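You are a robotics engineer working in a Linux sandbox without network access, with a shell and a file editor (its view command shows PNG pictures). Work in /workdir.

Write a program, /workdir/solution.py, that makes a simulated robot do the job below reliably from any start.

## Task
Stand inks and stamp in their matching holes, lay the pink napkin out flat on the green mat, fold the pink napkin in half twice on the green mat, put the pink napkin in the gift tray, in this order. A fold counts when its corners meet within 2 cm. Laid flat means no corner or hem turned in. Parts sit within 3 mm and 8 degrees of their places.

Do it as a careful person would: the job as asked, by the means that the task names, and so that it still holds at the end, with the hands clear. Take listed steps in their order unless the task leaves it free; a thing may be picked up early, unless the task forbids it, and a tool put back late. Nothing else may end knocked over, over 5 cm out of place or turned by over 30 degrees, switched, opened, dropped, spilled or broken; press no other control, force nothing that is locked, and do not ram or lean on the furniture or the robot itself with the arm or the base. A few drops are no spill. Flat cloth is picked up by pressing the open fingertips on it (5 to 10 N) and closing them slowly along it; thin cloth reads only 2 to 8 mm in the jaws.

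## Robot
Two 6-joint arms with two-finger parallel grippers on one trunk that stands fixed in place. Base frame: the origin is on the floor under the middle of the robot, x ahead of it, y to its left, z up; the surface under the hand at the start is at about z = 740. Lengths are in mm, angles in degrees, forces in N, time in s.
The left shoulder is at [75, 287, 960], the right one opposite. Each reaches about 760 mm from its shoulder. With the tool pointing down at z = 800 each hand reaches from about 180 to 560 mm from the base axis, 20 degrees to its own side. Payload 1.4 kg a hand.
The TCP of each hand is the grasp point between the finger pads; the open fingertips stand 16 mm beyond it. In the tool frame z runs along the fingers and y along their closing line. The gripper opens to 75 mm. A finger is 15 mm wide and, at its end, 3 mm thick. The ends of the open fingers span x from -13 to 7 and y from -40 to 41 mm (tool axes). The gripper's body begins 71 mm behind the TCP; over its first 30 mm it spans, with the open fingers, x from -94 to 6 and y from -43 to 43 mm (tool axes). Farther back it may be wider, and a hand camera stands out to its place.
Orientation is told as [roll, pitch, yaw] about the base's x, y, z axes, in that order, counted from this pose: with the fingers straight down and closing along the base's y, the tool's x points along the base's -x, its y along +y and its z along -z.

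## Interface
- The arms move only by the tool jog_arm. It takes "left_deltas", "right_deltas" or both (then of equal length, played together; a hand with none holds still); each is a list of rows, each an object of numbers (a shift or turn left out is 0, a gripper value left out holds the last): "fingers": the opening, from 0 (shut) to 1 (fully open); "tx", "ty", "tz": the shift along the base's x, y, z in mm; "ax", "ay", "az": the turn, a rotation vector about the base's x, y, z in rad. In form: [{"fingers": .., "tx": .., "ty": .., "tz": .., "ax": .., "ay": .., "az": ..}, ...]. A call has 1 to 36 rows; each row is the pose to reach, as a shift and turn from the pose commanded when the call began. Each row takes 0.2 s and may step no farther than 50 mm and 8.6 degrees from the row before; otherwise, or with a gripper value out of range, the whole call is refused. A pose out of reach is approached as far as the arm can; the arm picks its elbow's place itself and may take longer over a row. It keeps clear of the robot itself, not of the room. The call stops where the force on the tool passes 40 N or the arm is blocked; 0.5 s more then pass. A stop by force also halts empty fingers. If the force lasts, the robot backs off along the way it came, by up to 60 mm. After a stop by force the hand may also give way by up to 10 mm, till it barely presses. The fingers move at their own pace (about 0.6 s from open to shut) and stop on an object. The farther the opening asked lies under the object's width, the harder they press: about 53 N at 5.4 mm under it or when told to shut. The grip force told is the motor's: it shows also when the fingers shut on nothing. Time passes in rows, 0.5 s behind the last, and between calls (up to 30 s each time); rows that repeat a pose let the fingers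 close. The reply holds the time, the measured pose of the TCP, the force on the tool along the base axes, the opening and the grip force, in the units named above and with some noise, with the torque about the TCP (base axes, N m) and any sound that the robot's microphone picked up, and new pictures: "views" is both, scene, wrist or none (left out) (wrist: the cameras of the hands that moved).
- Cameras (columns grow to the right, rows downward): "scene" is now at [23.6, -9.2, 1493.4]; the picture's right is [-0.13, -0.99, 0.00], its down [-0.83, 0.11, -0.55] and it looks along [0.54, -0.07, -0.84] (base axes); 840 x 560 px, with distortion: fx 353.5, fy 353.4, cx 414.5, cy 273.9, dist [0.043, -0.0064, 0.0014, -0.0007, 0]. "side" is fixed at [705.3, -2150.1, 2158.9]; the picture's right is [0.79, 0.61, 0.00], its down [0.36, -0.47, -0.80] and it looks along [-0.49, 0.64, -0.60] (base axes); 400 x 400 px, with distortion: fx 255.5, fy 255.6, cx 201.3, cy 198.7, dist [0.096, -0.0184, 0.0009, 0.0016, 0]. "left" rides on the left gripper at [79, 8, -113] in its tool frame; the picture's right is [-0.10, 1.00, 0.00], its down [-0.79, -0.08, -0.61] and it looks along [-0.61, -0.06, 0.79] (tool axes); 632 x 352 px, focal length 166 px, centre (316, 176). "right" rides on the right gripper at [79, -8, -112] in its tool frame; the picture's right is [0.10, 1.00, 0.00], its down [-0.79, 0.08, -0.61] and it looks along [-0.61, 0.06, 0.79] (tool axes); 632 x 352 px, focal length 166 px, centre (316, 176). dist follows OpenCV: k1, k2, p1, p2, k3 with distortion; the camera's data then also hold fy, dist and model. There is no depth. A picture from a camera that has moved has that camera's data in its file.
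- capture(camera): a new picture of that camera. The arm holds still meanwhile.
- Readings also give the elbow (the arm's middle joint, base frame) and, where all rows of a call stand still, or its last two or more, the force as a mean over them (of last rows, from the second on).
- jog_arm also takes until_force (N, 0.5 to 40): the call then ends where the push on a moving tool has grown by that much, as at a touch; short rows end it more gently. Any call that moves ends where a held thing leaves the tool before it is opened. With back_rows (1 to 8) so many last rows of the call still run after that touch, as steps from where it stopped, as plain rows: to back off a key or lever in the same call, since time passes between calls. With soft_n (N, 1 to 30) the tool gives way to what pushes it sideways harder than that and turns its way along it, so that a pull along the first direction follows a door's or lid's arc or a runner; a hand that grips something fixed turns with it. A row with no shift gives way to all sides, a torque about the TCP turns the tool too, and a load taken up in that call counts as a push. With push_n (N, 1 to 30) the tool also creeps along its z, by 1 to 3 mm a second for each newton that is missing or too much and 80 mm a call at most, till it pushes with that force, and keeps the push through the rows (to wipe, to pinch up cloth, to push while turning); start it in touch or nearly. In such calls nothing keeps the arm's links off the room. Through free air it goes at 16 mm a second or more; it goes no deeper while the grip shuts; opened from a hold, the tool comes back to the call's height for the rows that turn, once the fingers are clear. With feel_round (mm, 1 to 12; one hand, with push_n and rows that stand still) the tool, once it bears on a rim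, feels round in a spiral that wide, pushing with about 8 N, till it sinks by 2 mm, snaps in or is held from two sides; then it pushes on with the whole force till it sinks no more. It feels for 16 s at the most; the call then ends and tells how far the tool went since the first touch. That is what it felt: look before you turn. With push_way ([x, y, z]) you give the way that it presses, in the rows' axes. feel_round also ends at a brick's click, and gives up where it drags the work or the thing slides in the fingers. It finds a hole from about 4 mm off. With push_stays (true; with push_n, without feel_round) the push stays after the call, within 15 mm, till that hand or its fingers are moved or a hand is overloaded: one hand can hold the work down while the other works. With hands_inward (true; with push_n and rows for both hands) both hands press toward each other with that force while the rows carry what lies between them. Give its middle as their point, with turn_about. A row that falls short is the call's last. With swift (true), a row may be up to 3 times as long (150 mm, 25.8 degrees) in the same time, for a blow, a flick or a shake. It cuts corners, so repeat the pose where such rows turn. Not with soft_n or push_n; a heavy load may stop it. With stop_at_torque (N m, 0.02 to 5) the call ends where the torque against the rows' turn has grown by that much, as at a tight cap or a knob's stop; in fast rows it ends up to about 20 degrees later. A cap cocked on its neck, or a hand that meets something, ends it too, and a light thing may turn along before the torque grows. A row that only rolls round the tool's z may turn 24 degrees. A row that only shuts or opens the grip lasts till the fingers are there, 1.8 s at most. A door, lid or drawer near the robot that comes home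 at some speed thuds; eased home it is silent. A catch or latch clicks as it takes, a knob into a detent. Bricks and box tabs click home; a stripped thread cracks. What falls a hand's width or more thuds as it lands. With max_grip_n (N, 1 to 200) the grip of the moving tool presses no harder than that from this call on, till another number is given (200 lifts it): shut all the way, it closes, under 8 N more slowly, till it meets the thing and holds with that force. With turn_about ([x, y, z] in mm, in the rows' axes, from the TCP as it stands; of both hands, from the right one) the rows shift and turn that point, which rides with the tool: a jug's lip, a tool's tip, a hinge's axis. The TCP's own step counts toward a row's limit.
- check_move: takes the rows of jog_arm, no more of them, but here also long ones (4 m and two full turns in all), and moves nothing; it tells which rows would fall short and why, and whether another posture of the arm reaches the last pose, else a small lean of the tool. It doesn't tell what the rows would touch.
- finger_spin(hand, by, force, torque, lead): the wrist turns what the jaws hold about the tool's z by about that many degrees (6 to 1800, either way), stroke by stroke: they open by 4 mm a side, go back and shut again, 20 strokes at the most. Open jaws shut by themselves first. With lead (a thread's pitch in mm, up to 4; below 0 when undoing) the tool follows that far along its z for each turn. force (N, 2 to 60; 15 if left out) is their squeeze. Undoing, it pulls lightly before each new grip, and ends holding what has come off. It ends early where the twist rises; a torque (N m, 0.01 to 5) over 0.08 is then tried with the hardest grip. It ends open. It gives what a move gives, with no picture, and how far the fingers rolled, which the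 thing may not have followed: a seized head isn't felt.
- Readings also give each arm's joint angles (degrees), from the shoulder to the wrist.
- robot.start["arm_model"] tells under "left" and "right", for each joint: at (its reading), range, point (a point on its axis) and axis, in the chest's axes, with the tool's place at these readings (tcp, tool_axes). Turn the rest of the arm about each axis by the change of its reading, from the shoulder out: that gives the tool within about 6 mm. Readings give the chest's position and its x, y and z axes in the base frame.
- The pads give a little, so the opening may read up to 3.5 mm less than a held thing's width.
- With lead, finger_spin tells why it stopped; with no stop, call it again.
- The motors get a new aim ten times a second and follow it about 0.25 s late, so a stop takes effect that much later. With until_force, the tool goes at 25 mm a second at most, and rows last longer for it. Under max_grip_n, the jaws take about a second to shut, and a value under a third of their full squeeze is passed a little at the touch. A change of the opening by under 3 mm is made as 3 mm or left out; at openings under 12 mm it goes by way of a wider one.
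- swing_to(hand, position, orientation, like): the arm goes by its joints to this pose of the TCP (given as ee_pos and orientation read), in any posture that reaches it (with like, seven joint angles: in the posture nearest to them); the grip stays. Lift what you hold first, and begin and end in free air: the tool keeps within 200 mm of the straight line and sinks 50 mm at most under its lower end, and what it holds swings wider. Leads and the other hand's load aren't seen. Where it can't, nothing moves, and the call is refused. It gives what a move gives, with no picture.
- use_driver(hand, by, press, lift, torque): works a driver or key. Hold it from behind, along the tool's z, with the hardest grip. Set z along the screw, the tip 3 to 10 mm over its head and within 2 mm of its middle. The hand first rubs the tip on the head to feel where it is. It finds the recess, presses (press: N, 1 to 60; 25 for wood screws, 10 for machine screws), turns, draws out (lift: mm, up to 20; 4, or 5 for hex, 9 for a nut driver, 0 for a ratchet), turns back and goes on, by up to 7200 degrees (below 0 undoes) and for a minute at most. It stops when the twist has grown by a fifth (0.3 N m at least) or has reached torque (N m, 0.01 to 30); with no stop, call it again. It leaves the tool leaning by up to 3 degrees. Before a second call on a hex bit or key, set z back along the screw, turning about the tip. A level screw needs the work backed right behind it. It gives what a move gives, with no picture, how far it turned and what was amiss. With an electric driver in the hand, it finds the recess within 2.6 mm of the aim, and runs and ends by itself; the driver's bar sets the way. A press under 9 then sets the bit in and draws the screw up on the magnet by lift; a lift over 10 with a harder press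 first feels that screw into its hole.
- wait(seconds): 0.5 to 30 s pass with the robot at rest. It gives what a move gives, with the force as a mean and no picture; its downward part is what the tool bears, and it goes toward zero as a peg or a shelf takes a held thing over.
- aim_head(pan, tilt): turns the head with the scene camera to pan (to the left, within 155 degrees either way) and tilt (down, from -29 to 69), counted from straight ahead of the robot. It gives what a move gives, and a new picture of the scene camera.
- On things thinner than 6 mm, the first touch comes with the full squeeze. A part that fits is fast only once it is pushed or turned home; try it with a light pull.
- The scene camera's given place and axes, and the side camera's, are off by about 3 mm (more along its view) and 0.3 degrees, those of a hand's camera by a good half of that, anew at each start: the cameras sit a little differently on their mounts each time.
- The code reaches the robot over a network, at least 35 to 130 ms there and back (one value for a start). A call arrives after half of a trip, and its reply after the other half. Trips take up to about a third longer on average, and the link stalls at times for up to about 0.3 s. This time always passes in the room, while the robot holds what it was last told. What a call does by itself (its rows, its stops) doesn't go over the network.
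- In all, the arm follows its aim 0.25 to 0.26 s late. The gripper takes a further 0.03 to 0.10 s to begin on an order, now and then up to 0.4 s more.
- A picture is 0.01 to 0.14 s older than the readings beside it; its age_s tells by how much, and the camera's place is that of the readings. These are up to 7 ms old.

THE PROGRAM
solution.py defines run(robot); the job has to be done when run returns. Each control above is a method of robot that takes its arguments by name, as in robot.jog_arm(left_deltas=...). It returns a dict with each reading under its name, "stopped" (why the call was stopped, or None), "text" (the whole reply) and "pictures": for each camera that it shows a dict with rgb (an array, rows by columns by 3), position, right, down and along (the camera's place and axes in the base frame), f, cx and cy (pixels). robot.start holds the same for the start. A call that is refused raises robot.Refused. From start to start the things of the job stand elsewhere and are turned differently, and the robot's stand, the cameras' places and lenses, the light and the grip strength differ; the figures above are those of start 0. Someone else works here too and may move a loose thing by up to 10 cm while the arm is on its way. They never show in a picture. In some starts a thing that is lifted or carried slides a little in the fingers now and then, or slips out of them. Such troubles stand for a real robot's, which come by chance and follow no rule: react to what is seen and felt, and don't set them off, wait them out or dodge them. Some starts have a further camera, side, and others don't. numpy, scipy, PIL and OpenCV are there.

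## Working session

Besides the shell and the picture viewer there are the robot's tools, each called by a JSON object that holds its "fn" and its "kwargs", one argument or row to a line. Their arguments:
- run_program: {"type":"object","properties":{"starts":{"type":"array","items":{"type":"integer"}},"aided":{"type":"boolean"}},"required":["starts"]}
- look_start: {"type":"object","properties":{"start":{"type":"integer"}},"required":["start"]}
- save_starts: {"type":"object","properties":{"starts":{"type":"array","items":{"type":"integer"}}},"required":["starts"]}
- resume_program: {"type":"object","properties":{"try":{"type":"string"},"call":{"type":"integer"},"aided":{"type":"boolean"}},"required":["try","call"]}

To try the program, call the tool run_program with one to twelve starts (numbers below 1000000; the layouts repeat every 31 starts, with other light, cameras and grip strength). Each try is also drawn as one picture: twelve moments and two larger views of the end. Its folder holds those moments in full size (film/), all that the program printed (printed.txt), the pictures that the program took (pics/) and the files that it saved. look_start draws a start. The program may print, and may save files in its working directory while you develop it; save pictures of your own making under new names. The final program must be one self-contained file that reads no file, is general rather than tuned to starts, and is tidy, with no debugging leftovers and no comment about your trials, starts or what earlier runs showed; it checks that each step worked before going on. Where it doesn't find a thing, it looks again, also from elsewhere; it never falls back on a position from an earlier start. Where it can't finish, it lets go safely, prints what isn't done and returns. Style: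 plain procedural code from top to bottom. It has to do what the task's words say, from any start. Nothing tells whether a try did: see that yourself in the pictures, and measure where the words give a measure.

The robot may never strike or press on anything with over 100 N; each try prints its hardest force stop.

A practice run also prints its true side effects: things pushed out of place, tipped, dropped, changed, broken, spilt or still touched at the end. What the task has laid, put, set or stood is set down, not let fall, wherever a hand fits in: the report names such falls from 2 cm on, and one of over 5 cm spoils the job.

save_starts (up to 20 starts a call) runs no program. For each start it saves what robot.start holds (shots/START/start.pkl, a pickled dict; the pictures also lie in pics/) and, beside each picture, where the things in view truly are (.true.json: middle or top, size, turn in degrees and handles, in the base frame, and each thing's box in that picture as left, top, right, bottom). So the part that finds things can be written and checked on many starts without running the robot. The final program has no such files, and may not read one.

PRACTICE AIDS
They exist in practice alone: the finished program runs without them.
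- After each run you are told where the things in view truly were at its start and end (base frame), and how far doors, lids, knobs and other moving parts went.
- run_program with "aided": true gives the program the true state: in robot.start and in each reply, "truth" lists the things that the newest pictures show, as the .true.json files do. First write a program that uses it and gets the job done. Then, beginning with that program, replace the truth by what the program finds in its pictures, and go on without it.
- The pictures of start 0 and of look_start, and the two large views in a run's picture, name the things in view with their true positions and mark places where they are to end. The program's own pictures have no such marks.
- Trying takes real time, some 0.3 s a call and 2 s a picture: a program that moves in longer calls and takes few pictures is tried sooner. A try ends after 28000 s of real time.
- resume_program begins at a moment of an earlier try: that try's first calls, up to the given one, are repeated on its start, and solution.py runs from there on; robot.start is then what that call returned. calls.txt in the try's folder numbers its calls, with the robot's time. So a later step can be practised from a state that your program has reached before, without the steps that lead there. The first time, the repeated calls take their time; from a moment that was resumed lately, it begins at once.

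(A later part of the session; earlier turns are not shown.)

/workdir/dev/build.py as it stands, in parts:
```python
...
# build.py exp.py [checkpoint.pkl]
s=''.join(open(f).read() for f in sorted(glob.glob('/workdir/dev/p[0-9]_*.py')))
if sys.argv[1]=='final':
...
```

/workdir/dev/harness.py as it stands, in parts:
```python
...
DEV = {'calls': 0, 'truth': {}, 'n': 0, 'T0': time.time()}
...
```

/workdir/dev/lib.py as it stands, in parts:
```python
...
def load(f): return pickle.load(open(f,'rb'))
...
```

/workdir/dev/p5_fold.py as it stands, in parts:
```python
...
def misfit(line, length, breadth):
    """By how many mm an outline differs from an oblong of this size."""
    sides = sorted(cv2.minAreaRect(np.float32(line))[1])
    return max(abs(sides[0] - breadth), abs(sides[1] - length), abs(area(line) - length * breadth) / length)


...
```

```bash
cd /workdir/dev; cat p4_cloth.py | tail -n +331
```

```text
        for side, (_, R), offset in zip(goals, poses, offsets):
            spot = middle + unit(offset) * max(np.linalg.norm(offset), least)
            paths[side].append(aloft(S, side, spot, MAT_Z + height * length, heading(R[:, 1]) - 90))
    return move(S, {side: path + [goals[side]] for side, path in paths.items()}, step=32, hold=1)


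def lay(S, frame, length, holds, slack=0.0):
    """Lifts the held napkin clear and lays it down so that it trails from the frame's origin along its x.

    holds gives each hand's (y in the frame, yaw).  Two hands part by up to slack more, till the napkin is taut.
    """
    def point(side, ahead):
        return from_frame(frame, [ahead, holds[side][0] + np.sign(holds[side][0]) * wider], 0)[:2]

    def stage(ahead, z):
        return {side: aloft(S, side, point(side, ahead), z, yaw) for side, (_, yaw) in holds.items()}

    top, run, wider = MAT_Z + length + 12, length + 90, 0.0
    while run > length and not all(point(side, run)[0] > max(250, S['mat'][0] - 200)
                                   and reaching(S, side, at(point(side, run), top), yaw, 2, 6)
                                   for side, (_, yaw) in holds.items()):
        run -= 5
    middle = 0.55 * run
    if not lift(S, stage(middle, top + 20), length):
        return False
    settle(S, holds, 4, 1)
    for _ in range(int(slack / 8)):
        wider += 8
        move(S, stage(middle, top + 20), hold=1)
        settle(S, holds, 4, 1)
        lack = abs(holds['left'][0]) + wider - abreast(tips(S, 'left'), tips(S, 'right'))[1]
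        if lack > 7:
            wider -= lack + 5
            break
    move(S, stage(run, top), step=26, hold=3)
    naplog('up run %d wider %d' % (run, wider))  #DEV
    late = 0.6 * (run - length)
    stages = [stage(late + (run - late) * share, MAT_Z + 24 + (top - MAT_Z - 24) * share) for share in (0.8, 0.6, 0.4, 0.2, 0)]
    return (move(S, {side: [poses[side] for poses in stages + [stage(0, MAT_Z + 16)]] for side in holds}, step=26, hold=1)
            and all(holds_cloth(S, side) for side in holds))


def release(S, sides=tuple(SIDES), opening=40.0, height=6.0):
    """Lets go of the napkin on the table.  What still hangs from a hand is first brought down over the mat."""
    def heights(z):
        return {side: (at(S['aim'][side][0], z - TIP * S['aim'][side][1][2, 2]), S['aim'][side][1]) for side in sides}

    empty = [side for side in sides if width(S, side) > 22]
    withdraw(S, empty)
    sides = [side for side in sides if side not in empty]
    if any(hand(S, side)[0][2] > MAT_Z + 75 for side in sides):
        spots = {side: S['mat'][:2] + [-30, -80 + 100 * SIDES[side] * (len(sides) - 1)] for side in sides}
        move(S, {side: [aloft(S, side, spot, z) for z in (max(S['aim'][side][0][2], 900), 800)] for side, spot in spots.items()}, step=28)
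    if sides:
        move(S, heights(MAT_Z + height), step=14, hold=1)
        grip(S, dict.fromkeys(sides, opening))
        move(S, heights(MAT_Z + 70), step=22)


# ---------------------------------------------------------------- laying the napkin out flat

def flat_place(S, ahead):
    """The frame for the flat napkin, so far ahead of the mat's middle."""
    frames = grid([S['mat'][0] + ahead], S['mat'][1] + np.arange(-130, 60, 4), np.radians([-6, -3, 0, 3, 6]))
    return best_frame(S, frames, oblong(-157, 157, 157), [(side, (0, 135 * sign), 450) for side, sign in SIDES.items()],
                      4.0, 200 * np.abs(frames[:, 2]))


def lay_out(S, way, half, twists, slack):
    """Lays the napkin from both hands on the mat, trailing away from the robot (way 1) or toward it, and lets go."""
    place = flat_place(S, -24 * way)
    origin = from_frame(place, [way * (14 - NAPKIN / 2), 0], 0)
    frame = np.r_[np.clip(origin[0], 270, 660), origin[1], place[2] + np.radians(90 - 90 * way)]
    holds = {side: (sign * way * half, np.degrees(place[2]) + twists[side]) for side, sign in SIDES.items()}
    say('lay out', way, frame, round(half), twists, slack)  #DEV
    if lay(S, frame, NAPKIN - 14, holds, slack):
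        S['let go at'] = [tips(S, side) for side in SIDES]
        half = abreast(*S['let go at'])[1]

        def poses(out, z, force=0):
            spots = {side: from_frame(frame, [0, sign * way * (half + out)], 0) for side, sign in SIDES.items()}
            return {side: pressing(S, side, aloft(S, side, spots[side], MAT_Z + z, holds[side][1]), force) for side in SIDES}

        move(S, poses(-4, 0, 2), step=8, hold=1)
        move(S, poses(20, 0, 2), step=4.4, fingers=dict.fromkeys(SIDES, np.linspace(0, 38, 7)[1:]), hold=2)
        move(S, poses(20, 60), step=20)


def trail_from_corner(S, line, loose):
    """Lays the napkin along its diagonal from a corner in the right hand.  Gives the outline, or None."""
    options = [(doubt(corner) / 2, corner['tip']) for corner in corners_of(line)] + [(-30, tip) for tip in loose]
    for count in range(2):
        bites = [(cost + 15 * S['dice'].random(), bite_near(S, 'right', line, target))
                 for cost, target in sorted(options, key=lambda option: option[0])[:5]]
        cost, (effort, *bite) = min(bites, key=lambda entry: entry[0] + entry[1][0])
        frame = best_frame(S, frames_round(S, np.arange(40, 101, 10)), [(0, 0), (260, -130), (430, 0), (260, 150)],
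                           [('right', (0, 0), 350), ('right', (490, 0), 590), ('left', (270, -60), 500)])
        if not (effort < np.inf and pinch(S, {'right': bite}, 34, 6, line.mean(0)) and lay(S, frame, 400, {'right': (0, None)})):
            return None
        S['tag'] = 'kite'  #DEV
        line = look_at_napkin(S, ['left'])
        far = np.linalg.norm(line - tips(S, 'right'), axis=1)
        say('kite', frame, far.max())  #DEV
        if far.max() > 330 or count:
            return line
        release(S)
        options = [(0, line[far.argmax()])]


def open_out(S, line, loose):
    """Trails the napkin from one corner, takes what looks like the next one in the left hand, and lays it from both."""
    line = trail_from_corner(S, line, loose)
    if line is None or not holds_cloth(S, 'right'):
        return
    held, options = tips(S, 'right'), []
    axis = np.r_[held, np.radians(heading(line[np.linalg.norm(line - held, axis=1).argmax()] - held))]
    for corner in corners_of(line):
        ahead, aside = to_frame(axis, line[corner['index']])
        if ahead > 100 and abs(aside) > 25:
            cost, *bite = bite_near(S, 'left', line, corner['tip'])
            if cost < np.inf:
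                cost += max(crowding(S, {'left': over({'left': bite}, z)['left'], 'right': S['aim']['right']}) for z in (0, 70))
                cost += abs(np.hypot(ahead, aside) - 285) / 2 + doubt(corner) / 4 - min(abs(aside), 100) / 4
                options.append((cost, bite))
            say('shoulder', line[corner['index']], round(ahead), round(aside), round(corner['angle']), round(min(cost, 999)))  #DEV
    cost, bite = min(options, key=lambda option: option[0], default=(np.inf, None))
    if cost < 100 and pinch(S, {'left': bite}, 34, 6, line.mean(0)):
        half = np.clip(abreast(tips(S, 'left'), held)[1] - 10, 95, 125)
        lay_out(S, -1, half, dict.fromkeys(SIDES, 0), 70)


def edge_bites(S, line, most):
    """Bites for both hands at the two corners that are likeliest to be neighbours, or None if that costs too much."""
    pairs, best = [], (most, None)
    for first, second in itertools.permutations(corners_of(line), 2):
        ends = [first['tip'], second['tip']]
        if np.linalg.norm(ends[0] - ends[1]) > 225:
            again = all(any(np.linalg.norm(end - spot) < 80 for spot in S['let go at']) for end in ends)
            pairs.append((edge_doubt(line, first, second) + 22 * again + 8 * S['dice'].random(), ends))
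    for cost, ends in sorted(pairs, key=lambda pair: pair[0]):
        for corners in (ends, ends[::-1]):
            yaw = np.degrees(abreast(*corners)[0][2])
            if abs(yaw) < 105 and cost + abs(yaw) / 8 < best[0]:
                found = {side: bite_near(S, side, line, corner, yaw) for side, corner in zip(SIDES, corners)}
                total = cost + abs(yaw) / 8 + found['left'][0] + found['right'][0]
                if total < best[0]:
                    bites = {side: found[side][1:] for side in SIDES}
                    best = min(best, (total + max(crowding(S, over(bites, z)) for z in (0, 70)), bites), key=lambda entry: entry[0])
    say('edge', round(best[0]), [round(pair[0]) for pair in sorted(pairs, key=lambda pair: pair[0])[:4]], best[1] and [(int(np.linalg.norm(corners_true(S) - b[0], axis=1).argmin()), round(np.linalg.norm(corners_true(S) - b[0], axis=1).min())) for b in best[1].values()])  #DEV
    return best[1]


def spread(S, line, opened, face=1):
    """Takes the napkin by two corners and lays it out on the mat, turned over if face is -1.  False if none are found."""
    bites = edge_bites(S, line, 200 if opened else 95)
    if bites and pinch(S, bites, 34, 8, line.mean(0)):
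        start, half = abreast(tips(S, 'left'), tips(S, 'right'))
        twists = {side: wrap(bites[side][1] - np.degrees(start[2])) for side in SIDES}
        taut = opened and half > 115
        lay_out(S, face * np.sign(to_frame(start, line.mean(0))[0]), half if taut else max(half - 8, 95), twists, 0 if taut else 50)
    return bool(bites)


def lift_off(S, sides=tuple(SIDES)):
    poses = {side: hand(S, side) for side in sides}
    move(S, {side: [(p + UP * 3, R), (p + UP * 50, R)] for side, (p, R) in poses.items()}, step=18)


def strokes(S, ways, opening):
    """The bites at the start and at the end of each hand's (start, end) on the cloth, for those hands that get there."""
    starts, ends = {}, {}
    for side, (start, end) in ways.items():
        options = []
        for yaw in -SIDES[side] * np.array([0, 25, 50, 75]):
            (cost, lean), (later, leaned) = stance(S, side, start, yaw, opening), stance(S, side, end, yaw, opening)
            options.append((cost + later + abs(yaw) / 10, yaw, lean, leaned))
        cost, yaw, lean, leaned = min(options, key=lambda option: option[0])
        if cost < 100:
            starts[side], ends[side] = (start, yaw, lean), (end, yaw, leaned)
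    return starts, ends


def drag(S, ways, force):
    """Presses both hands on the cloth and slides each from its start to its end.  False if that is out of reach."""
    starts, ends = strokes(S, ways, 24)
    if len(starts) < 2:
        return False
    if come_down(S, starts, 24) and press(S, starts, force):
        move(S, {side: pressing(S, side, pose, force) for side, pose in over(ends, 0).items()}, step=8, hold=2)
        say('dragged', [np.r_[ends[side][0] - starts[side][0], tips(S, side) - ends[side][0]].round().astype(int).tolist() for side in SIDES], flat_errors(S))  #DEV
    lift_off(S)
    return True


def corner_for(side, way):
    """Which of the four corners is a hand's at the napkin's far (way 1) or near (-1) end."""
    return {('right', 1): 0, ('left', 1): 1, ('left', -1): 2, ('right', -1): 3}[side, way]


def slide(S, line, ahead):
    """Slides the napkin by its two leading corners to so far ahead of the mat's middle, which draws it smooth."""
    corners, most = four_corners(line), max(abs(ahead) + 6, 40)
    front, back = PRESS_REACH[1] - NAPKIN / 2, PRESS_REACH[0] + NAPKIN / 2
    now, goal = frame_of(corners), flat_place(S, np.clip(S['mat'][0] + ahead, back - most, front + most) - S['mat'][0])
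    way, inset, ways = 1 if now[0] < goal[0] else -1, max(30, goal[0] - front, back - goal[0]), {}
    for side, sign in SIDES.items():
        spot = to_frame(now, corners[corner_for(side, way)]) - [way * inset, sign * 38]
        ways[side] = from_frame(now, spot, 0)[:2], from_frame(goal, spot + [0, sign * 8], 0)[:2]
    say('slide', ahead, now, goal, round(inset))  #DEV
    return drag(S, ways, 4)


def comb(S, line, way):
    """Slides the far (way 1) or near (-1) hem off the mat and back over its edge, which turns out what is tucked under."""
    S['tag'] = 'out'  #DEV
    return slide(S, line, 60 * way) and slide(S, look_at_napkin(S), -16 * way)


def iron(S, line, corners, raised=0.0):
    """Brushes each hand's corner outward with the shut fingertips, just above the cloth, and presses it flat."""
    spots, blunt, ways = four_corners(line), bluntness(line), {}
    for side, k in corners.items():
        inward = unit(spots.mean(0) - spots[k])
        ways[side] = spots[k] + inward * max(44, 2 * blunt[k] + 20), spots[k] + inward * 11
    starts, ends = strokes(S, ways, 0)
    before = corners_true(S), nap()[:, 2] - 742  #DEV
    if starts and come_down(S, starts, 0, raised + 7):
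        move(S, over(ends, raised + 4.5), step=6, hold=1)
        low = [miss(S, side).round().astype(int).tolist() for side in ends]  #DEV
        press(S, ends, 6)
        say('ironed', corners, [int(np.linalg.norm(before[0] - ends[side][0], axis=1).argmin()) for side in ends], low, [(tips(S, side) - ends[side][0]).round().astype(int).tolist() for side in ends], (corners_true(S) - before[0]).round().astype(int).tolist(), before[1].round(), (nap()[:, 2] - 742).round())  #DEV
    if starts:
        lift_off(S, starts)


def touch_up(S, line, rough, done):
    """Does the next thing that can smooth a napkin that lies nearly flat, and gives its name.  None if nothing is left."""
    corners, blunt = four_corners(line), bluntness(line)
    worse = 1 if blunt[:2].max() > blunt[2:].max() else -1
    say('blunt', blunt.round(), 'own', [int(np.linalg.norm(corners_true(S) - c, axis=1).argmin()) for c in corners])  #DEV
    inward = 1 if corners[:, 0].mean() < S['mat'][0] else -1
    pulled = 'pull' in done and off_rim(S['mat'], line).max() < 0 or done.count('pull') > 2
    for way in (inward, -inward)[:1 + pulled]:
        if ('iron', way) not in done:
            iron(S, line, {side: corner_for(side, way) for side in SIDES})
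            return 'iron', way
    if not pulled and slide(S, line, 24 * inward):
        return 'pull'
    for way, least in ((worse, 7.2), (-worse, 8.5)):
        if rough > least and ('comb', way) not in done and comb(S, line, way):
            return 'comb', way
    return None


def haste(S):
    """0 while there is plenty of time, and 1 when the work on the napkin has to come to an end."""
    return max(S['reply']['t'] - 1200, 0) / 1200


def lay_flat(S, loose=()):
    """Works on the napkin till it lies flat on the mat.  Gives its outline and the plan for the first fold.

    loose lists places where the napkin's own corners are known to lie.
    A corner that stays tucked under is brought to the top by turning the napkin over.
    """
    spreads, done = [], []
    while haste(S) < 1:
        line = look_at_napkin(S)
        fill = area(line) / NAPKIN ** 2
        rough = roughness(line) if fill > 0.8 else np.inf
        say('RESULT', S.get('tag'), flat_errors(S), 'area %.3f rough %.1f' % (fill, rough), 'depth', depth_in(line, corners_true(S)).round(), 'z', (nap()[:, 2] - 742).round())  #DEV
        near = rough < (45 if spreads.count(True) > 1 else 26) and np.linalg.norm(line.mean(0) - flat_place(S, 0)[:2]) < 100
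        if near and (step := touch_up(S, line, rough, done)):
            done.append(step)
            S['tag'] = step if isinstance(step, str) else step[0] + 'NF'[step[1] > 0]  #DEV
            continue
        if rough < 8 + 14 * haste(S) ** 2 and off_rim(S['mat'], line).max() < 0:
            plan = plan_first_fold(S, line)
            if plan[0] < 260 + 500 * haste(S):
                return line, plan
        face = -1 if done and 8 < rough < 26 else 1
        if face < 0:
            S['let go at'] = []
        if (fill > 0.8 or fill > 0.45 and spreads.count(False) < 3) and len(spreads) < 6 and spread(S, line, fill > 0.8, face):
            spreads = spreads + [bool(fill > 0.8)] if face > 0 else []
            S['tag'] = 'flip' if face < 0 else 'spread' if spreads[-1] else 'hang'  #DEV
        else:
            open_out(S, line, loose)
            spreads, loose = [], ()
            S['tag'] = 'open'  #DEV
        done = []
        release(S)
    raise Trouble('the napkin does not come to lie flat')
```

```bash
cd /workdir/dev; cat harness.py explib.py | head -150; ls /workdir/runs | tail -30; ls /workdir/runs/096_start94 | head -60
```

```text
# ---- development harness
import pickle, base64, zlib, time
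np.set_printoptions(precision=1, suppress=True, linewidth=200)
DEV = {'calls': 0, 'truth': {}, 'n': 0, 'T0': time.time()}
class Wrap:
    def __init__(self, robot):
        self.r = robot; self.start = robot.start; self.Refused = robot.Refused; self.note(robot.start)
    def note(self, rep):
        for t in rep.get('truth', []) or []:
            DEV['truth'][t['name'] + ('_top' if 'top' in t else '')] = t
        if 't' in rep: DEV['t'] = rep['t']
    def __getattr__(self, name):
        def call(**k):
            if time.time() - DEV['T0'] > DEV.get('limit', 3300): DEV['limit'] = 1e9; raise TimeoutError('dev limit')
            DEV['calls'] += 1
            rep = getattr(self.r, name)(**k); self.note(rep)
            odd = [l for l in rep['text'].split('\n') if not l.startswith(('t:', 'left_', 'right_', 'chest', 'head pan', 'left joints allow', 'right joints allow', 'taken', 'hardest', 'stops so far', 'stopped'))]
            if odd: print('NOTE', DEV['calls'], odd)
            return rep
        return call
def nap():
    t = DEV['truth'].get('pink napkin'); return np.array(t['own_corners']) if t else np.zeros((4, 3))
def say(*a):
    print('[%d %.0fs r%.0f]' % (DEV['calls'], DEV.get('t', 0), time.time() - DEV['T0']), *a)
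def naplog(tag):
    t = DEV['truth'].get('pink napkin')
    if t: say(tag, 'open', t['lies_open'], 'top', t['top_z'], np.array(t['own_corners']).astype(int).tolist(), {k: v for k, v in t.items() if k not in ('name', 'centre', 'corners', 'top_z', 'own_corners', 'lies_open', 'box')} or '')
def keep(S, pic, tag=''):
    DEV['n'] += 1
    pickle.dump((pic, dict(DEV['truth']), {s: hand(S, s) for s in SIDES}, {s: width(S, s) for s in SIDES}, S.get('mat')), open('p%03d_%s_%s.pkl' % (DEV['calls'], pic.get('side', 'head'), tag), 'wb'))
    return pic
def checkpoint(S, tag):
    d = {k: v for k, v in S.items() if k not in ('robot', 'reply')}
    pickle.dump((d, DEV['calls'], DEV['truth']), open('ck_%s.pkl' % tag, 'wb')); say('checkpoint', tag)
def restore(robot):
    d, DEV['calls'], DEV['truth'] = pickle.loads(zlib.decompress(base64.b64decode(RESUME)))
    robot = Wrap(robot)
    S = dict({'astray': set(), 'let go at': []}, **d, robot=robot, reply=robot.start)
    if 't' not in robot.start:
        S['reply'] = robot.wait(seconds=0.5)
    return S
RESUME = None
def leads(S): return {s: np.degrees(S['command'][s] - joints_read(S, s)).round(1).tolist() for s in SIDES}
NAMES = dict(blue='blue ink bottle', red='red ink bottle', yellow='yellow ink bottle', green='green ink bottle', brown='snowflake stamp')
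def truth_error(S, colour, foot):
    T = DEV['truth']
    if NAMES[colour] not in T: return None
    return foot[:2] - T[NAMES[colour]]['centre'][:2] - S['mat'][:2] + T['green mat_top']['top'][:2], T[NAMES[colour]]['tilt']
def truth_hole(colour):
    T = DEV['truth']
    if NAMES[colour] not in T: return None
    t, b = T['gift tray'], T[NAMES[colour]]
    return b['centre'][:2] - from_frame(np.r_[t['centre'][:2], np.radians(t['yaw'])], HOLES[colour], 0)[:2], b['foot_top_z'][0], b['tilt']
def corners(S): return nap()[:,:2]+S['mat'][:2]-DEV['truth'].get('green mat_top',{'top':S['mat']})['top'][:2]

import traceback
def flat_errors(S):
    C=nap()[:,:2];return np.array([np.linalg.norm(C[k]-C[k-1]) for k in range(4)]+[np.linalg.norm(C[0]-C[2]),np.linalg.norm(C[1]-C[3])]).astype(int)
def gaps():
    C=nap();return np.array([np.linalg.norm(C[a]-C[b]) for a,b in ((0,1),(2,3),(1,2),(3,0),(0,2),(1,3))]).astype(int)
def shown(S,tag):
    S['tag']=tag;line=look_at_napkin(S);C=four_corners(line)
    say('RESULT',tag,gaps(),np.linalg.norm(C-np.roll(C,1,0),axis=1).astype(int),np.array(cv2.minAreaRect(np.float32(line))[1]).astype(int),int(area(line)**.5),S.get('F'));return line
def judged(S,line):
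    C=four_corners(line);fr=S.get('last',np.zeros(3))
    say('JUDGE',S['tag'],gaps(),'rect',np.array(sorted(cv2.minAreaRect(np.float32(line))[1])).astype(int),'area',int(area(line)**.5),'sides',np.linalg.norm(C-np.roll(C,1,0),axis=1).astype(int),to_frame(fr,corners(S)).T.round().astype(int).tolist(),(nap()[:,2]-742).astype(int))
corners_true = corners
_stand_parts=stand_parts
def stand_parts(S):
    try: _stand_parts(S)
    except Trouble as t: say('PARTS FAILED',t); S['heap']=[]; withdraw(S)
def ask(S,paths):
    rows={}
    for side,poses in paths.items():
        p0,R0=forward(side,S['command'][side]);rows[side+'_deltas']=[]
        for pose in poses:
            p,R=forward(side,joints_for(S,side,*pose))
            rows[side+'_deltas'].append(dict(zip(('tx','ty','tz','ax','ay','az'),map(float,np.r_[p-p0,rotvec(R@R0.T)]))))
    DEV['calls']+=1
    return S['robot'].r.check_move(**rows)['text']
def revive(robot,call):
    S=restore(robot);DEV['calls']=call
    for side in SIDES: start_afresh(S,side)
    look_for_tray(S);return S
def state(S,tag):
    S['tag']=tag;line=look_at_napkin(S)
    say('STATE',tag,'area %.3f rough %.1f'%(area(line)/312**2,roughness(line)),'depth',depth_in(line,corners(S)).round(),'z',(nap()[:,2]-742).round());return line
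def closeup(S,side,xy,yaw=None):
    travel(S,side,aloft(S,side,xy,MAT_Z+25,yaw),hold=1,fingers={side:60});keep(S,hand_picture(S,side),'close')
def closeups(S,line):
    try:
        C=corners(S);c=line.mean(0);spots=[C.mean(0)] if np.ptp(C,axis=0).max()<120 else [C[C[:,1].argmin()],C[C[:,1].argmax()]]
        for xy in spots:
            side='right' if len(spots)==1 or xy[1]<c[1] else 'left'
            for lean in (0,28)[:3-len(spots)]:
                p=at(xy+8*unit(c-xy),MAT_Z+32);f=reaching(S,side,p,heading(c-xy),lean,5)
                if f and room(S,side,tips_at(p,tool(*f)),hand_points(75))>5:
                    travel(S,side,tips_at(p,tool(*f)),hold=2,fingers={side:75});keep(S,hand_picture(S,side),'close')
            withdraw(S,[side])
    except TimeoutError: raise
    except Exception: print(traceback.format_exc())
094_start1
095_start62
095_start63
095_start64
095_start66
095_start67
095_start70
095_start71
095_start73
095_start74
095_start75
095_start76
095_start81
096_start100
096_start103
096_start106
096_start108
096_start109
096_start110
096_start111
096_start93
096_start94
096_start96
096_start98
096_start99
097_start1
097_start10
097_start13
097_start5
097_start6
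calls.txt
ck_flat572.pkl
ck_fold1_595.pkl
ck_fold2_624.pkl
ck_parts.pkl
ck_staged667.pkl
ck_twice646.pkl
film
film.png
p029_head_survey.pkl
p031_right_brown.pkl
p037_right_brown.pkl
p042_right_held.pkl
p049_head_survey.pkl
p051_left_brown.pkl
p057_left_brown.pkl
p063_left_held.pkl
p066_left_hole.pkl
p069_left_hole.pkl
p083_left_hole.pkl
p086_left_hole.pkl
p101_left_inbrown.pkl
p103_head_survey.pkl
p105_right_green.pkl
p113_right_green.pkl
p119_right_held.pkl
p126_head_survey.pkl
p128_left_green.pkl
p135_left_green.pkl
p139_left_held.pkl
p142_left_hole.pkl
p145_left_hole.pkl
p159_left_ingreen.pkl
p161_head_survey.pkl
p163_right_yellow.pkl
p169_right_yellow.pkl
p175_right_held.pkl
p182_head_survey.pkl
p184_left_yellow.pkl
p192_left_yellow.pkl
p198_left_held.pkl
p201_left_hole.pkl
p204_left_hole.pkl
p217_left_inyellow.pkl
p219_head_survey.pkl
p221_right_red.pkl
p229_right_red.pkl
p235_right_held.pkl
p242_head_survey.pkl
p244_left_red.pkl
p251_left_red.pkl
p257_left_held.pkl
p260_left_hole.pkl
p263_left_hole.pkl
p276_left_inred.pkl
p278_head_survey.pkl
p280_right_blue.pkl
p287_right_blue.pkl
p290_right_held.pkl
p297_head_survey.pkl
```

```bash
cd /workdir/runs; for d in 095_* 096_*; do echo "== $d"; grep -h "JUDGE\|judged\|^.*in tray" $d/printed.txt | cut -c1-220 | tail -8; done | head -220
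```

```text
== 095_start62
[603 1051s r1372] JUDGE fold1 [314 315  11   8 318 312] rect [158 319] area 220 sides [318 151 317 155] [[149, 132, 132, 148], [-158, 156, 160, -156]] [10 12  1  2]
[637 1114s r1542] JUDGE fold2 [19  8 20  7 14 19] rect [160 164] area 159 sides [162 158 158 158] [[130, 127, 138, 136], [-77, -68, -65, -73]] [ 1 18  1  1]
[648 1132s r1570] JUDGE evened [13  6 17  7 14 14] rect [159 163] area 159 sides [160 156 159 159] [[129, 127, 138, 135], [-78, -72, -67, -73]] [ 1 13  1  1]
[683 1192s r1668] JUDGE tray [21 10 17  6 16 19] rect [161 174] area 161 sides [162 169 154 161] [[102, 87, 96, 100], [-9, -2, 7, -3]] [ 6 20  8  6]
[683 1192s r1668] in tray 8.0 14.349578857421875
[702 1220s r1701] JUDGE home [20 10 17  6 16 19] rect [161 174] area 161 sides [170 155 161 161] [[88, 77, 87, 90], [81, 90, 97, 87]] [ 6 20  8  6]
[702 1220s r1701] in tray 8.0 14.40875244140625
== 095_start63
[637 1059s r1629] JUDGE fold1 [313 310   5  15 315 308] rect [159 322] area 224 sides [321 155 316 158] [[144, 135, 130, 142], [-161, 153, 154, -156]] [ 1  8  6 16]
[652 1104s r1717] JUDGE fold2 [287 279   3  15 288 278] rect [160 299] area 215 sides [294 156 298 156] [[-24, 168, 166, -20], [-133, 81, 84, -125]] [ 1  7  6 14]
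[738 1269s r1934] JUDGE fold1 [315 312   2   5 314 313] rect [160 319] area 224 sides [318 158 318 157] [[143, 136, 134, 142], [-161, 155, 154, -159]] [1 6 6 6]
[774 1346s r2083] JUDGE fold2 [ 6  8  5  7  7 11] rect [157 159] area 155 sides [153 157 154 159] [[133, 133, 130, 126], [-74, -72, -76, -77]] [2 8 8 1]
[774 1346s r2083] JUDGE evened [ 6  8  5  7  7 11] rect [157 159] area 155 sides [153 157 154 159] [[133, 133, 130, 126], [-74, -72, -76, -77]] [2 8 8 1]
== 095_start64
[478 791s r886] JUDGE fold1 [313 307   2   8 315 305] rect [159 320] area 223 sides [316 157 317 157] [[137, 143, 142, 135], [158, -155, -157, 150]] [4 1 1 5]
[498 847s r1031] JUDGE fold2 [15  4  5 22 20  7] rect [158 168] area 159 sides [168 156 155 158] [[144, 130, 126, 123], [-68, -76, -76, -76]] [11  9  6  9]
[509 866s r1066] JUDGE evened [12  3  4 19 17  7] rect [159 164] area 158 sides [161 155 159 159] [[142, 130, 127, 124], [-72, -78, -78, -80]] [9 6 4 6]
[543 924s r1170] JUDGE tray [10  5  4 16 14  7] rect [159 163] area 156 sides [159 156 158 157] [[88, 85, 84, 78], [-4, -14, -17, -17]] [14 12  9 12]
[543 924s r1170] in tray -1.0 3.6549530029296875
[561 956s r1213] JUDGE home [10  6  4 17 14  8] rect [156 161] area 154 sides [155 160 153 154] [[93, 101, 103, 102], [143, 137, 134, 128]] [14 12 10 12]
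[561 956s r1213] in tray 6.0 5.965425812944886
== 095_start66
[486 798s r965] JUDGE fold1 [  1   9 316 313 316 312] rect [158 319] area 221 sides [319 152 314 157] [[135, 134, 141, 143], [156, 155, -161, -157]] [ 1  1  1 10]
[518 864s r1125] JUDGE fold2 [ 3 18 17  5 21  3] rect [164 167] area 161 sides [167 165 159 157] [[134, 136, 148, 134], [-70, -67, -54, -65]] [1 1 3 1]
[579 972s r1294] JUDGE evened [ 2  9 15 16 17 14] rect [162 166] area 159 sides [153 167 162 158] [[125, 127, 135, 133], [-87, -85, -73, -73]] [ 7  6 10  1]
[612 1027s r1399] JUDGE tray [ 1  9 24 16 24 16] rect [165 169] area 160 sides [172 161 155 160] [[91, 92, 94, 90], [-41, -41, -17, -25]] [8 7 5 4]
[612 1027s r1399] in tray 0.0 9.746047973632812
[630 1053s r1457] JUDGE home [ 2  9 21 15 23 13] rect [164 166] area 159 sides [158 169 161 157] [[129, 129, 120, 121], [52, 54, 73, 64]] [7 5 6 4]
[630 1053s r1457] in tray 4.0 8.299560546875
== 095_start67
[509 825s r1006] JUDGE fold1 [307 317  31  13 331 293] rect [164 329] area 223 sides [334 154 315 154] [[141, 137, 118, 138], [-163, 144, 168, -149]] [ 0 10  1  0]
[597 995s r1291] JUDGE fold1 [304 316  28  10 326 294] rect [159 327] area 222 sides [328 155 317 153] [[138, 129, 112, 140], [-155, 149, 170, -145]] [ 0 11  4  0]
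[618 1044s r1388] JUDGE fold2 [284 300  26   8 307 277] rect [162 311] area 217 sides [310 156 303 153] [[-43, 160, 169, -35], [-113, 86, 110, -111]] [-1 11  4  1]
[635 1094s r1493] JUDGE fold2 [267 286  28   8 293 259] rect [163 296] area 212 sides [293 155 293 155] [[-33, 155, 167, -25], [-109, 81, 106, -106]] [ 1 12  5  1]
[787 1376s r1928] JUDGE fold1 [309 316  42  17 333 292] rect [158 330] area 221 sides [326 153 320 153] [[144, 133, 97, 141], [-161, 148, 170, -144]] [-1  9  5  0]
== 095_start70
[747 1342s r1739] JUDGE fold1 [ 28  10 296 316 315 298] rect [158 319] area 222 sides [317 154 319 156] [[136, 119, 142, 146], [156, 136, -160, -161]] [ 2 12 11  1]
[775 1408s r1893] JUDGE fold2 [30  2 35  9 10 33] rect [155 162] area 153 sides [156 162 145 153] [[133, 109, 130, 129], [-67, -52, -77, -75]] [ 4 15  1  1]
[775 1408s r1893] JUDGE evened [30  2 35  9 10 33] rect [155 162] area 153 sides [156 162 145 153] [[133, 109, 130, 129], [-67, -52, -77, -75]] [ 4 15  1  1]
[811 1476s r2008] JUDGE tray [26  4 44 17 20 40] rect [153 176] area 158 sides [155 178 148 162] [[79, 54, 95, 91], [8, 7, -3, -3]] [11 20  6  7]
[811 1476s r2008] in tray -2.0 16.62274169921875
[830 1510s r2051] JUDGE home [27  4 44 16 20 40] rect [161 174] area 160 sides [156 156 159 177] [[-105, -93, -124, -121], [116, 138, 109, 112]] [ 9 19  4  6]
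[830 1510s r2051] in tray 1.0 14.021774291992188
== 095_start71
== 095_start73
[607 1043s r1460] JUDGE fold1 [ 18   2 313 307 308 311] rect [157 320] area 220 sides [315 152 319 155] [[145, 128, 149, 147], [153, 158, -155, -154]] [3 1 2 4]
[639 1119s r1630] JUDGE fold2 [37  5 11 25 27 12] rect [163 177] area 159 sides [168 184 148 151] [[117, 133, 133, 129], [-81, -48, -59, -58]] [3 4 4 1]
[693 1210s r1752] JUDGE evened [29  4  6 28 23  3] rect [158 178] area 160 sides [160 181 150 159] [[109, 120, 116, 117], [-106, -78, -83, -79]] [1 2 1 1]
== 095_start74
[716 1244s r1566] JUDGE fold1 [ 14  12 299 316 313 302] rect [160 319] area 222 sides [316 152 317 158] [[127, 125, 144, 140], [157, 143, -156, -159]] [ 1  3 12  1]
[747 1306s r1693] JUDGE fold2 [16 20 15 19  7  7] rect [158 159] area 156 sides [157 158 152 158] [[129, 114, 124, 114], [-70, -66, -75, -59]] [4 9 1 9]
[802 1397s r1804] JUDGE evened [22 16 15 24  8  9] rect [160 161] area 155 sides [144 160 160 159] [[131, 113, 126, 116], [-86, -75, -79, -66]] [1 7 1 4]
[836 1455s r1886] JUDGE tray [20 19 23 17  8  4] rect [153 166] area 153 sides [161 157 166 136] [[88, 68, 89, 71], [-38, -36, -44, -39]] [12 12  6 11]
[836 1455s r1886] in tray 0.0 7.900252423065831
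[854 1483s r1916] JUDGE home [20 20 23 17  9  4] rect [163 166] area 158 sides [164 163 162 148] [[-161, -170, -167, -171], [103, 120, 98, 117]] [9 9 3 8]
[854 1483s r1916] in tray 1.0 7.8865814208984375
== 095_start75
[532 891s r1161] JUDGE fold1 [315 310   4   2 311 314] rect [160 319] area 224 sides [318 156 317 160] [[139, 135, 136, 137], [-160, 156, 152, -159]] [1 1 3 2]
[561 957s r1349] JUDGE fold2 [ 5 13 21  3 15  8] rect [162 165] area 157 sides [164 166 145 156] [[129, 133, 116, 126], [-76, -73, -85, -76]] [2 3 3 1]
[622 1055s r1473] JUDGE evened [ 9 22 14  3 22 11] rect [156 172] area 157 sides [149 171 153 159] [[125, 123, 110, 124], [-84, -93, -99, -82]] [3 3 2 1]
[658 1120s r1594] JUDGE tray [ 5 13  8  2 13  5] rect [158 163] area 154 sides [146 162 156 154] [[94, 96, 92, 94], [-24, -29, -37, -25]] [ 7  7 10  5]
[658 1120s r1594] in tray 2.0 6.755903598432633
[678 1158s r1642] JUDGE home [ 6 13  8  1 13  6] rect [164 167] area 160 sides [165 160 153 166] [[-189, -194, -193, -188], [69, 74, 82, 70]] [4 5 8 3]
[678 1158s r1642] in tray -4.0 8.600753784179688
== 095_start76
== 095_start81
[600 1017s r1551] JUDGE fold1 [ 10  18 311 305 321 295] rect [159 325] area 222 sides [326 150 315 158] [[136, 138, 132, 138], [152, 142, -169, -153]] [1 3 4 9]
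[634 1076s r1677] JUDGE fold2 [16  3  9 19 21  7] rect [159 167] area 159 sides [167 159 158 155] [[144, 129, 123, 125], [-72, -73, -78, -75]] [1 7 1 1]
[653 1108s r1720] JUDGE evened [13  2  6 16 18  5] rect [157 165] area 158 sides [161 155 160 157] [[141, 128, 123, 125], [-75, -78, -78, -76]] [1 5 1 1]
[685 1162s r1816] JUDGE tray [17  3  8 19 20  5] rect [167 171] area 163 sides [174 166 156 163] [[104, 94, 97, 95], [14, 0, -5, -3]] [ 5 10  5  6]
[685 1162s r1816] in tray 10.0 11.520706176757812
[705 1194s r1855] JUDGE home [16  3  8 19 20  5] rect [163 177] area 164 sides [166 155 177 165] [[-34, -43, -50, -47], [7, 20, 19, 21]] [4 8 3 4]
[705 1194s r1855] in tray 5.0 17.442230224609375
== 096_start100
[687 1232s r1571] JUDGE fold1 [  9   3 317 310 308 319] rect [159 319] area 221 sides [317 151 317 155] [[133, 134, 144, 142], [149, 158, -159, -161]] [3 1 1 3]
[716 1290s r1693] JUDGE fold2 [38  3 39  8  9 41] rect [168 176] area 162 sides [180 168 153 155] [[126, 155, 132, 129], [-66, -41, -73, -74]] [4 1 2 1]
[730 1314s r1728] JUDGE nudged38>27 [22  2 22  6  4 25] rect [159 166] area 158 sides [166 154 157 160] [[123, 142, 126, 124], [-73, -61, -76, -79]] [2 1 1 1]
[741 1333s r1757] JUDGE nudged27>25 [23  3 21  3  3 25] rect [159 166] area 157 sides [163 150 157 160] [[114, 134, 116, 113], [-85, -74, -86, -88]] [3 1 2 1]
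[775 1387s r1861] JUDGE tray [30  3 35 13 11 38] rect [177 177] area 165 sides [180 179 151 164] [[92, 96, 102, 103], [12, 43, 8, 5]] [7 6 7 5]
[775 1387s r1861] in tray -7.0 21.171142578125
[795 1414s r1892] in tray -4.0 19.760894775390625
[796 1414s r1893] JUDGE home [30  3 35 12 10 38] rect [176 176] area 165 sides [178 152 163 179] [[191, 200, 200, 200], [27, 56, 21, 18]] [8 7 8 6]
== 096_start103
[474 758s r805] JUDGE fold1 [317 313   4   7 321 310] rect [160 322] area 224 sides [322 156 315 160] [[138, 142, 144, 138], [156, -161, -165, 149]] [3 1 1 4]
[501 825s r953] JUDGE fold2 [ 3  7 11 12 13 10] rect [159 165] area 159 sides [165 158 157 157] [[139, 136, 128, 127], [-72, -71, -79, -73]] [7 4 3 7]
[512 843s r973] JUDGE nudged13>7 [ 3  4 11 13 12 11] rect [159 166] area 159 sides [165 156 157 158] [[139, 136, 127, 126], [-73, -71, -78, -75]] [5 3 3 6]
[553 933s r1135] JUDGE tray [ 1  9  9 10 11  9] rect [158 164] area 156 sides [153 157 158 160] [[91, 91, 89, 83], [-16, -17, -25, -22]] [12 11  7 14]
[553 933s r1135] in tray -0.0 4.2444915771484375
[572 961s r1173] in tray 2.0 7.08892822265625
[573 961s r1174] JUDGE home [ 1  9 10 10 11  9] rect [162 164] area 159 sides [157 162 162 158] [[24, 23, 14, 16], [60, 61, 60, 66]] [11 10  6 13]
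== 096_start106
[475 755s r859] JUDGE fold1 [315 312   3   1 313 315] rect [159 318] area 222 sides [313 158 318 154] [[142, 134, 136, 141], [-160, 155, 153, -160]] [1 8 8 2]
[508 819s r976] JUDGE fold2 [34  8 34  2  6 35] rect [164 180] area 162 sides [184 162 153 158] [[124, 151, 128, 123], [-76, -55, -80, -75]] [ 3 10  6  1]
[522 844s r1009] JUDGE nudged35>24 [22 12 26  1 11 23] rect [166 172] area 163 sides [169 167 159 159] [[125, 145, 127, 125], [-75, -67, -86, -74]] [ 2 10  5  1]
[533 863s r1031] JUDGE nudged24>22 [20 15 24  3 13 20] rect [168 172] area 163 sides [166 170 163 159] [[120, 139, 122, 121], [-79, -76, -92, -77]] [ 3 10  3  1]
== 096_start108
== 096_start109
== 096_start110
[531 899s r1175] JUDGE fold1 [ 16   2 316 312 310 318] rect [157 321] area 219 sides [320 155 308 152] [[134, 118, 135, 136], [-167, -172, 144, 146]] [4 7 2 1]
[553 953s r1264] JUDGE fold2 [ 11   4 283 285 289 279] rect [161 294] area 209 sides [292 149 287 155] [[-73, -75, 134, 130], [-116, -105, 87, 85]] [4 8 1 1]
[794 1409s r1818] JUDGE fold1 [ 34  11 314 314 302 325] rect [172 326] area 226 sides [326 154 318 163] [[158, 125, 138, 137], [-152, -164, 150, 162]] [5 7 1 1]
== 096_start111
[738 1257s r1577] JUDGE fold1 [313 315   4   6 317 311] rect [158 319] area 222 sides [317 156 317 156] [[136, 150, 149, 137], [159, -154, -158, 157]] [7 4 2 1]
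[772 1327s r1719] JUDGE fold2 [16 22 14  8 26  9] rect [167 167] area 161 sides [170 167 154 157] [[117, 123, 136, 119], [-90, -79, -73, -87]] [11  1  4  3]
[783 1345s r1740] JUDGE nudged28>23 [15 22 13  5 24 11] rect [162 167] area 159 sides [159 165 157 158] [[111, 119, 126, 113], [-99, -86, -81, -96]] [ 5  1 12  1]
[794 1363s r1760] JUDGE nudged23>22 [17 25 16  7 25 12] rect [160 168] area 159 sides [157 165 157 159] [[102, 112, 116, 104], [-109, -96, -89, -106]] [ 8  1 15  1]
== 096_start93
[591 1084s r1403] JUDGE fold1 [ 17  16 311 315 323 303] rect [162 324] area 220 sides [326 150 315 154] [[120, 133, 149, 148], [167, 155, -155, -147]] [ 3  1 15  1]
[627 1156s r1564] JUDGE fold2 [35  5 27 53 57 23] rect [181 182] area 163 sides [180 172 151 152] [[149, 123, 124, 125], [-31, -55, -82, -78]] [12  7  1  4]
[639 1179s r1596] JUDGE nudged40>39 [25 10 26 38 40 21] rect [172 172] area 160 sides [170 171 156 150] [[146, 124, 128, 126], [-43, -55, -79, -76]] [ 6 11  1 11]
[650 1199s r1624] JUDGE nudged39>34 [23  6 22 30 28 20] rect [165 167] area 158 sides [165 163 157 151] [[145, 126, 134, 132], [-49, -59, -75, -77]] [ 5 14  1  7]
== 096_start94
[595 1023s r1424] JUDGE fold1 [  8   4 311 312 308 315] rect [159 320] area 221 sides [316 156 316 153] [[144, 139, 138, 136], [-161, -163, 148, 152]] [ 1  6 12 13]
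[624 1088s r1587] JUDGE fold2 [16 16  4 15 15 20] rect [159 171] area 160 sides [167 158 160 158] [[137, 122, 124, 137], [-84, -88, -86, -76]] [ 2  7 11 15]
[635 1110s r1616] JUDGE nudged19>13 [12 16  3 10 15 15] rect [160 170] area 159 sides [162 154 162 160] [[135, 123, 121, 136], [-87, -89, -89, -83]] [ 1  5  8 11]
[681 1216s r1792] JUDGE tray [ 8 15  6 10 14 12] rect [162 162] area 158 sides [154 162 163 156] [[95, 90, 87, 93], [-21, -27, -30, -17]] [ 7  9 13 17]
[681 1216s r1792] in tray -1.0 6.2285614013671875
[702 1258s r1866] in tray -3.0 8.581039428710938
[703 1258s r1867] JUDGE home [ 7 14  7 10 14 12] rect [164 168] area 159 sides [162 158 160 160] [[-197, -194, -189, -196], [225, 232, 235, 222]] [ 4  6 11 14]
== 096_start96
[594 1037s r1340] JUDGE fold1 [  1   4 315 312 315 312] rect [160 320] area 222 sides [314 155 318 157] [[140, 138, 147, 145], [154, 154, -162, -159]] [1 2 1 1]
[624 1106s r1504] JUDGE fold2 [21  3 12 19 20 15] rect [169 174] area 164 sides [163 173 170 156] [[152, 134, 132, 134], [-74, -86, -74, -71]] [1 1 1 2]
[641 1134s r1549] JUDGE nudged24>24 [22  1 22 15 16 21] rect [174 176] area 163 sides [151 179 174 158] [[147, 129, 132, 133], [-82, -96, -74, -75]] [1 1 1 2]
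[656 1160s r1587] JUDGE nudged24>24 [21  2 20 16 18 20] rect [174 176] area 163 sides [152 178 173 160] [[144, 125, 128, 130], [-87, -99, -78, -79]] [1 1 1 1]
== 096_start98
[577 1089s r1242] JUDGE fold1 [306 309  14  16 319 295] rect [159 325] area 222 sides [325 153 317 159] [[120, 139, 140, 133], [166, -140, -154, 155]] [ 2 -2  2  2]
[601 1143s r1357] JUDGE fold2 [ 4  7 10 21 15 16] rect [163 169] area 162 sides [169 163 159 161] [[136, 132, 124, 119], [-69, -71, -76, -81]] [10  9  4  6]
[612 1163s r1387] JUDGE nudged25>15 [ 4  8 12 18 12 18] rect [163 163] area 160 sides [157 162 163 162] [[131, 131, 127, 119], [-75, -72, -80, -83]] [13 10  2  1]
[654 1251s r1513] JUDGE tray [ 3 13  9 19  8 21] rect [162 163] area 160 sides [159 164 162 157] [[351, 348, 355, 359], [127, 129, 123, 111]] [9 8 3 2]
[672 1283s r1579] JUDGE tray [ 6 14 12 21 15 16] rect [163 166] area 160 sides [163 164 154 166] [[99, 98, 104, 90], [2, -4, -10, -16]] [16 17  8 10]
[672 1283s r1579] in tray 9.0 7.723175048828125
[690 1311s r1611] in tray 12.0 8.7994384765625
[691 1311s r1612] JUDGE home [ 6 14 12 20 15 15] rect [164 165] area 160 sides [161 164 157 163] [[-73, -68, -59, -65], [188, 184, 184, 171]] [14 15  7  8]
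== 096_start99
[528 984s r1145] JUDGE fold1 [316 316   6   3 314 318] rect [158 321] area 223 sides [317 156 317 156] [[145, 135, 136, 144], [-163, 153, 152, -165]] [1 1 7 3]
[553 1038s r1266] JUDGE fold2 [ 5 14 19 19 16 23] rect [158 169] area 160 sides [169 157 157 158] [[145, 145, 132, 130], [-67, -62, -74, -79]] [ 6  6 14  1]
[561 1054s r1292] JUDGE nudged17>15 [ 3 12 19 17 19 18] rect [159 168] area 160 sides [166 155 160 159] [[144, 142, 129, 130], [-70, -67, -79, -80]] [ 4  5 13  1]
[608 1157s r1477] JUDGE tray [ 3 11 18 17 18 19] rect [169 170] area 162 sides [170 170 155 158] [[105, 102, 101, 106], [12, 14, -5, -5]] [ 9 10 15  5]
[608 1157s r1477] in tray 11.0 13.418807983398438
[629 1198s r1531] in tray 14.0 10.198471069335938
[630 1198s r1532] JUDGE home [ 4 11 19 16 18 19] rect [161 169] area 160 sides [158 159 169 158] [[-161, -157, -158, -164], [78, 77, 95, 94]] [ 6  7 13  3]
```

```bash
cd /workdir/dev; cat > t63.py <<'E'
import glob,pickle,sys,re
src=''.join(open(f).read() for f in sorted(glob.glob('p[0-9]_*.py')))
exec(''.join(l for l in src.splitlines(True) if '#DEV' not in l))
rows=[]
for f in sorted(glob.glob('/workdir/runs/0[789]*/p*_head_*.pkl')):
    tag=f.split('_head_')[1][:-4]
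    if not re.match('fold2|nudg|even|tray|home|press|ear|wip|hold',tag): continue
    try: pic,T,*_r=pickle.load(open(f,'rb'))
    except Exception: continue
    line=pic.get('line')
    if line is None or 'pink napkin' not in T or misfit(line,158,156)>32: continue
    C=np.array(T['pink napkin']['own_corners'])
    g=max(np.linalg.norm(a-b) for a in C for b in C); g2=max(np.linalg.norm((a-b)[:2]) for a in C for b in C)
    tr=T.get('gift tray')
    mat=_r[-1]; off=mat[:2]-np.array(T['green mat_top']['top'][:2]) if 'green mat_top' in T else 0
    rows.append(dict(f=f,tag=tag,line=line,g=g,g2=g2,C=C,off=off,tray=tr))
pickle.dump(rows,open('packets.pkl','wb'))
print(len(rows)); 
import collections; print(collections.Counter(re.sub(r'[\d>]+$','',r['tag']) for r in rows))
print(collections.Counter(r['f'].split('/')[3][:3] for r in rows))
E
python3 t63.py; grep -n "def room" -A32 p2_see.py p3_parts.py | head -90; grep -n "def off_tray" -A8 p*.py; grep -n "def within_floor" -A8 p*.py; grep -n "^FLOOR\|^RIM\|^TRAY\|^HOLES" p*.py
```

```text
259
Counter({'fold': 99, 'home': 45, 'tray': 41, 'nudge': 23, 'pressed': 22, 'nudged': 21, 'evened': 8})
Counter({'090': 70, '096': 56, '095': 55, '082': 43, '070': 18, '092': 16, '078': 1})
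p3_parts.py:34:def room(S, side, pose, points, spared=None):
p3_parts.py-35-    """How far these points of the hand, and the arm, keep from the table, wall, trunk, tray and standing things."""
p3_parts.py-36-    p, R = pose
p3_parts.py-37-    body, points = points[:, 2] < -60, points @ R.T + p
p3_parts.py-38-    pan, shoulder, elbow, wrist = joints_for(S, side, p, R)[:4]
p3_parts.py-39-    link = rot([0, 0, pan]) @ rot([0, shoulder + elbow + wrist, 0])
p3_parts.py-40-    motors = p + R @ [-44, 0, -166] + np.array([[105, 0, 0], [0, 0, 74], [0, 0, -50]]) @ link.T
p3_parts.py-41-    gaps = [points[body, 2].min() - MAT_Z,
p3_parts.py-42-            S['mat'][1] + WALL_FROM_MAT - max(points[:, 1].max(), motors[:, 1].max() + 45),
p3_parts.py-43-            np.maximum(points[:, 0] - TRUNK_X, points[:, 2] - TRUNK_Z).min(),
p3_parts.py-44-            (np.linalg.norm(points[:, :2] - arm_base(side), axis=1) - np.interp(points[:, 2], (920, 960), (62, 90))).min(),
p3_parts.py-45-            np.max([off_tray(S, points), within_floor(S, points), points[:, 2] - RIM_Z + 6], 0).min()]
p3_parts.py-46-    posts = [(*foot[:2], 13, foot[2] + 40) for colour, foot in S['feet'].items() if colour != spared]
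p3_parts.py-47-    posts += [(*foot[:2], 11.5, foot[2] + 58) for colour, foot in S['feet'].items() if colour != spared]
p3_parts.py-48-    for x, y, radius, top in posts + S['heap']:
p3_parts.py-49-        gaps.append(np.maximum(np.hypot(points[:, 0] - x, points[:, 1] - y) - radius, points[:, 2] - top).min())
p3_parts.py-50-    return min(gaps)
p3_parts.py-51-
p3_parts.py-52-
p3_parts.py-53-def apart(S, poses):
p3_parts.py-54-    """How far the arms keep from each other with the hands in these poses."""
p3_parts.py-55-    balls = {}
p3_parts.py-56-    for side, pose in poses.items():
p3_parts.py-57-        R, t, balls[side] = np.eye(3), np.array([0.0, 300.0 * SIDES[side], 0.0]), []
p3_parts.py-58-        for point, axis, angle, link in zip(JOINT_POINTS, JOINT_AXES, joints_for(S, side, *pose), ARM_BALLS):
p3_parts.py-59-            turn = rot(axis * angle)
p3_parts.py-60-            t, R = R @ (point - turn @ point) + t, R @ turn
p3_parts.py-61-            balls[side] += [(*(R @ ball[:3] + t), ball[3]) for ball in link]
p3_parts.py-62-    left, right = np.array(balls['left'])[:, None], np.array(balls['right'])
p3_parts.py-63-    return (np.linalg.norm((left - right)[..., :3], axis=2) - (left + right)[..., 3]).min()
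p3_parts.py-64-
p3_parts.py-65-
p3_parts.py-66-def strain(S, side, pose, points):
p3_parts.py:24:def off_tray(S, points):
p3_parts.py-25-    """How far points are from the tray, seen from above."""
p3_parts.py-26-    return np.linalg.norm(np.maximum(np.abs(to_frame(S['tray'], points)) - TRAY_HALF, 0), axis=-1)
p3_parts.py-27-
p3_parts.py-28-
p3_parts.py-29-def within_floor(S, points):
p3_parts.py-30-    """How far points are inside the walls round the tray's free floor, seen from above."""
p3_parts.py-31-    return (FLOOR_HALF - np.abs(to_frame(S['tray'], points) - FLOOR_MIDDLE)).min(-1)
p3_parts.py-32-
p3_parts.py:29:def within_floor(S, points):
p3_parts.py-30-    """How far points are inside the walls round the tray's free floor, seen from above."""
p3_parts.py-31-    return (FLOOR_HALF - np.abs(to_frame(S['tray'], points) - FLOOR_MIDDLE)).min(-1)
p3_parts.py-32-
p3_parts.py-33-
p3_parts.py-34-def room(S, side, pose, points, spared=None):
p3_parts.py-35-    """How far these points of the hand, and the arm, keep from the table, wall, trunk, tray and standing things."""
p3_parts.py-36-    p, R = pose
p3_parts.py-37-    body, points = points[:, 2] < -60, points @ R.T + p
p2_see.py:18:TRAY_HALF = np.array([105.0, 140.0])
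p2_see.py:19:HOLES = {'blue': (-80.3, -106.3), 'red': (-41.2, -106.3), 'yellow': (-2.0, -106.3), 'green': (37.1, -106.3),
p2_see.py:22:FLOOR_MIDDLE = np.array([0.0, 31.0])
p2_see.py:23:FLOOR_HALF = np.array([101.0, 105.0])
p2_see.py:25:FLOOR_Z = 745.0
p2_see.py:26:RIM_Z = 768.0
```

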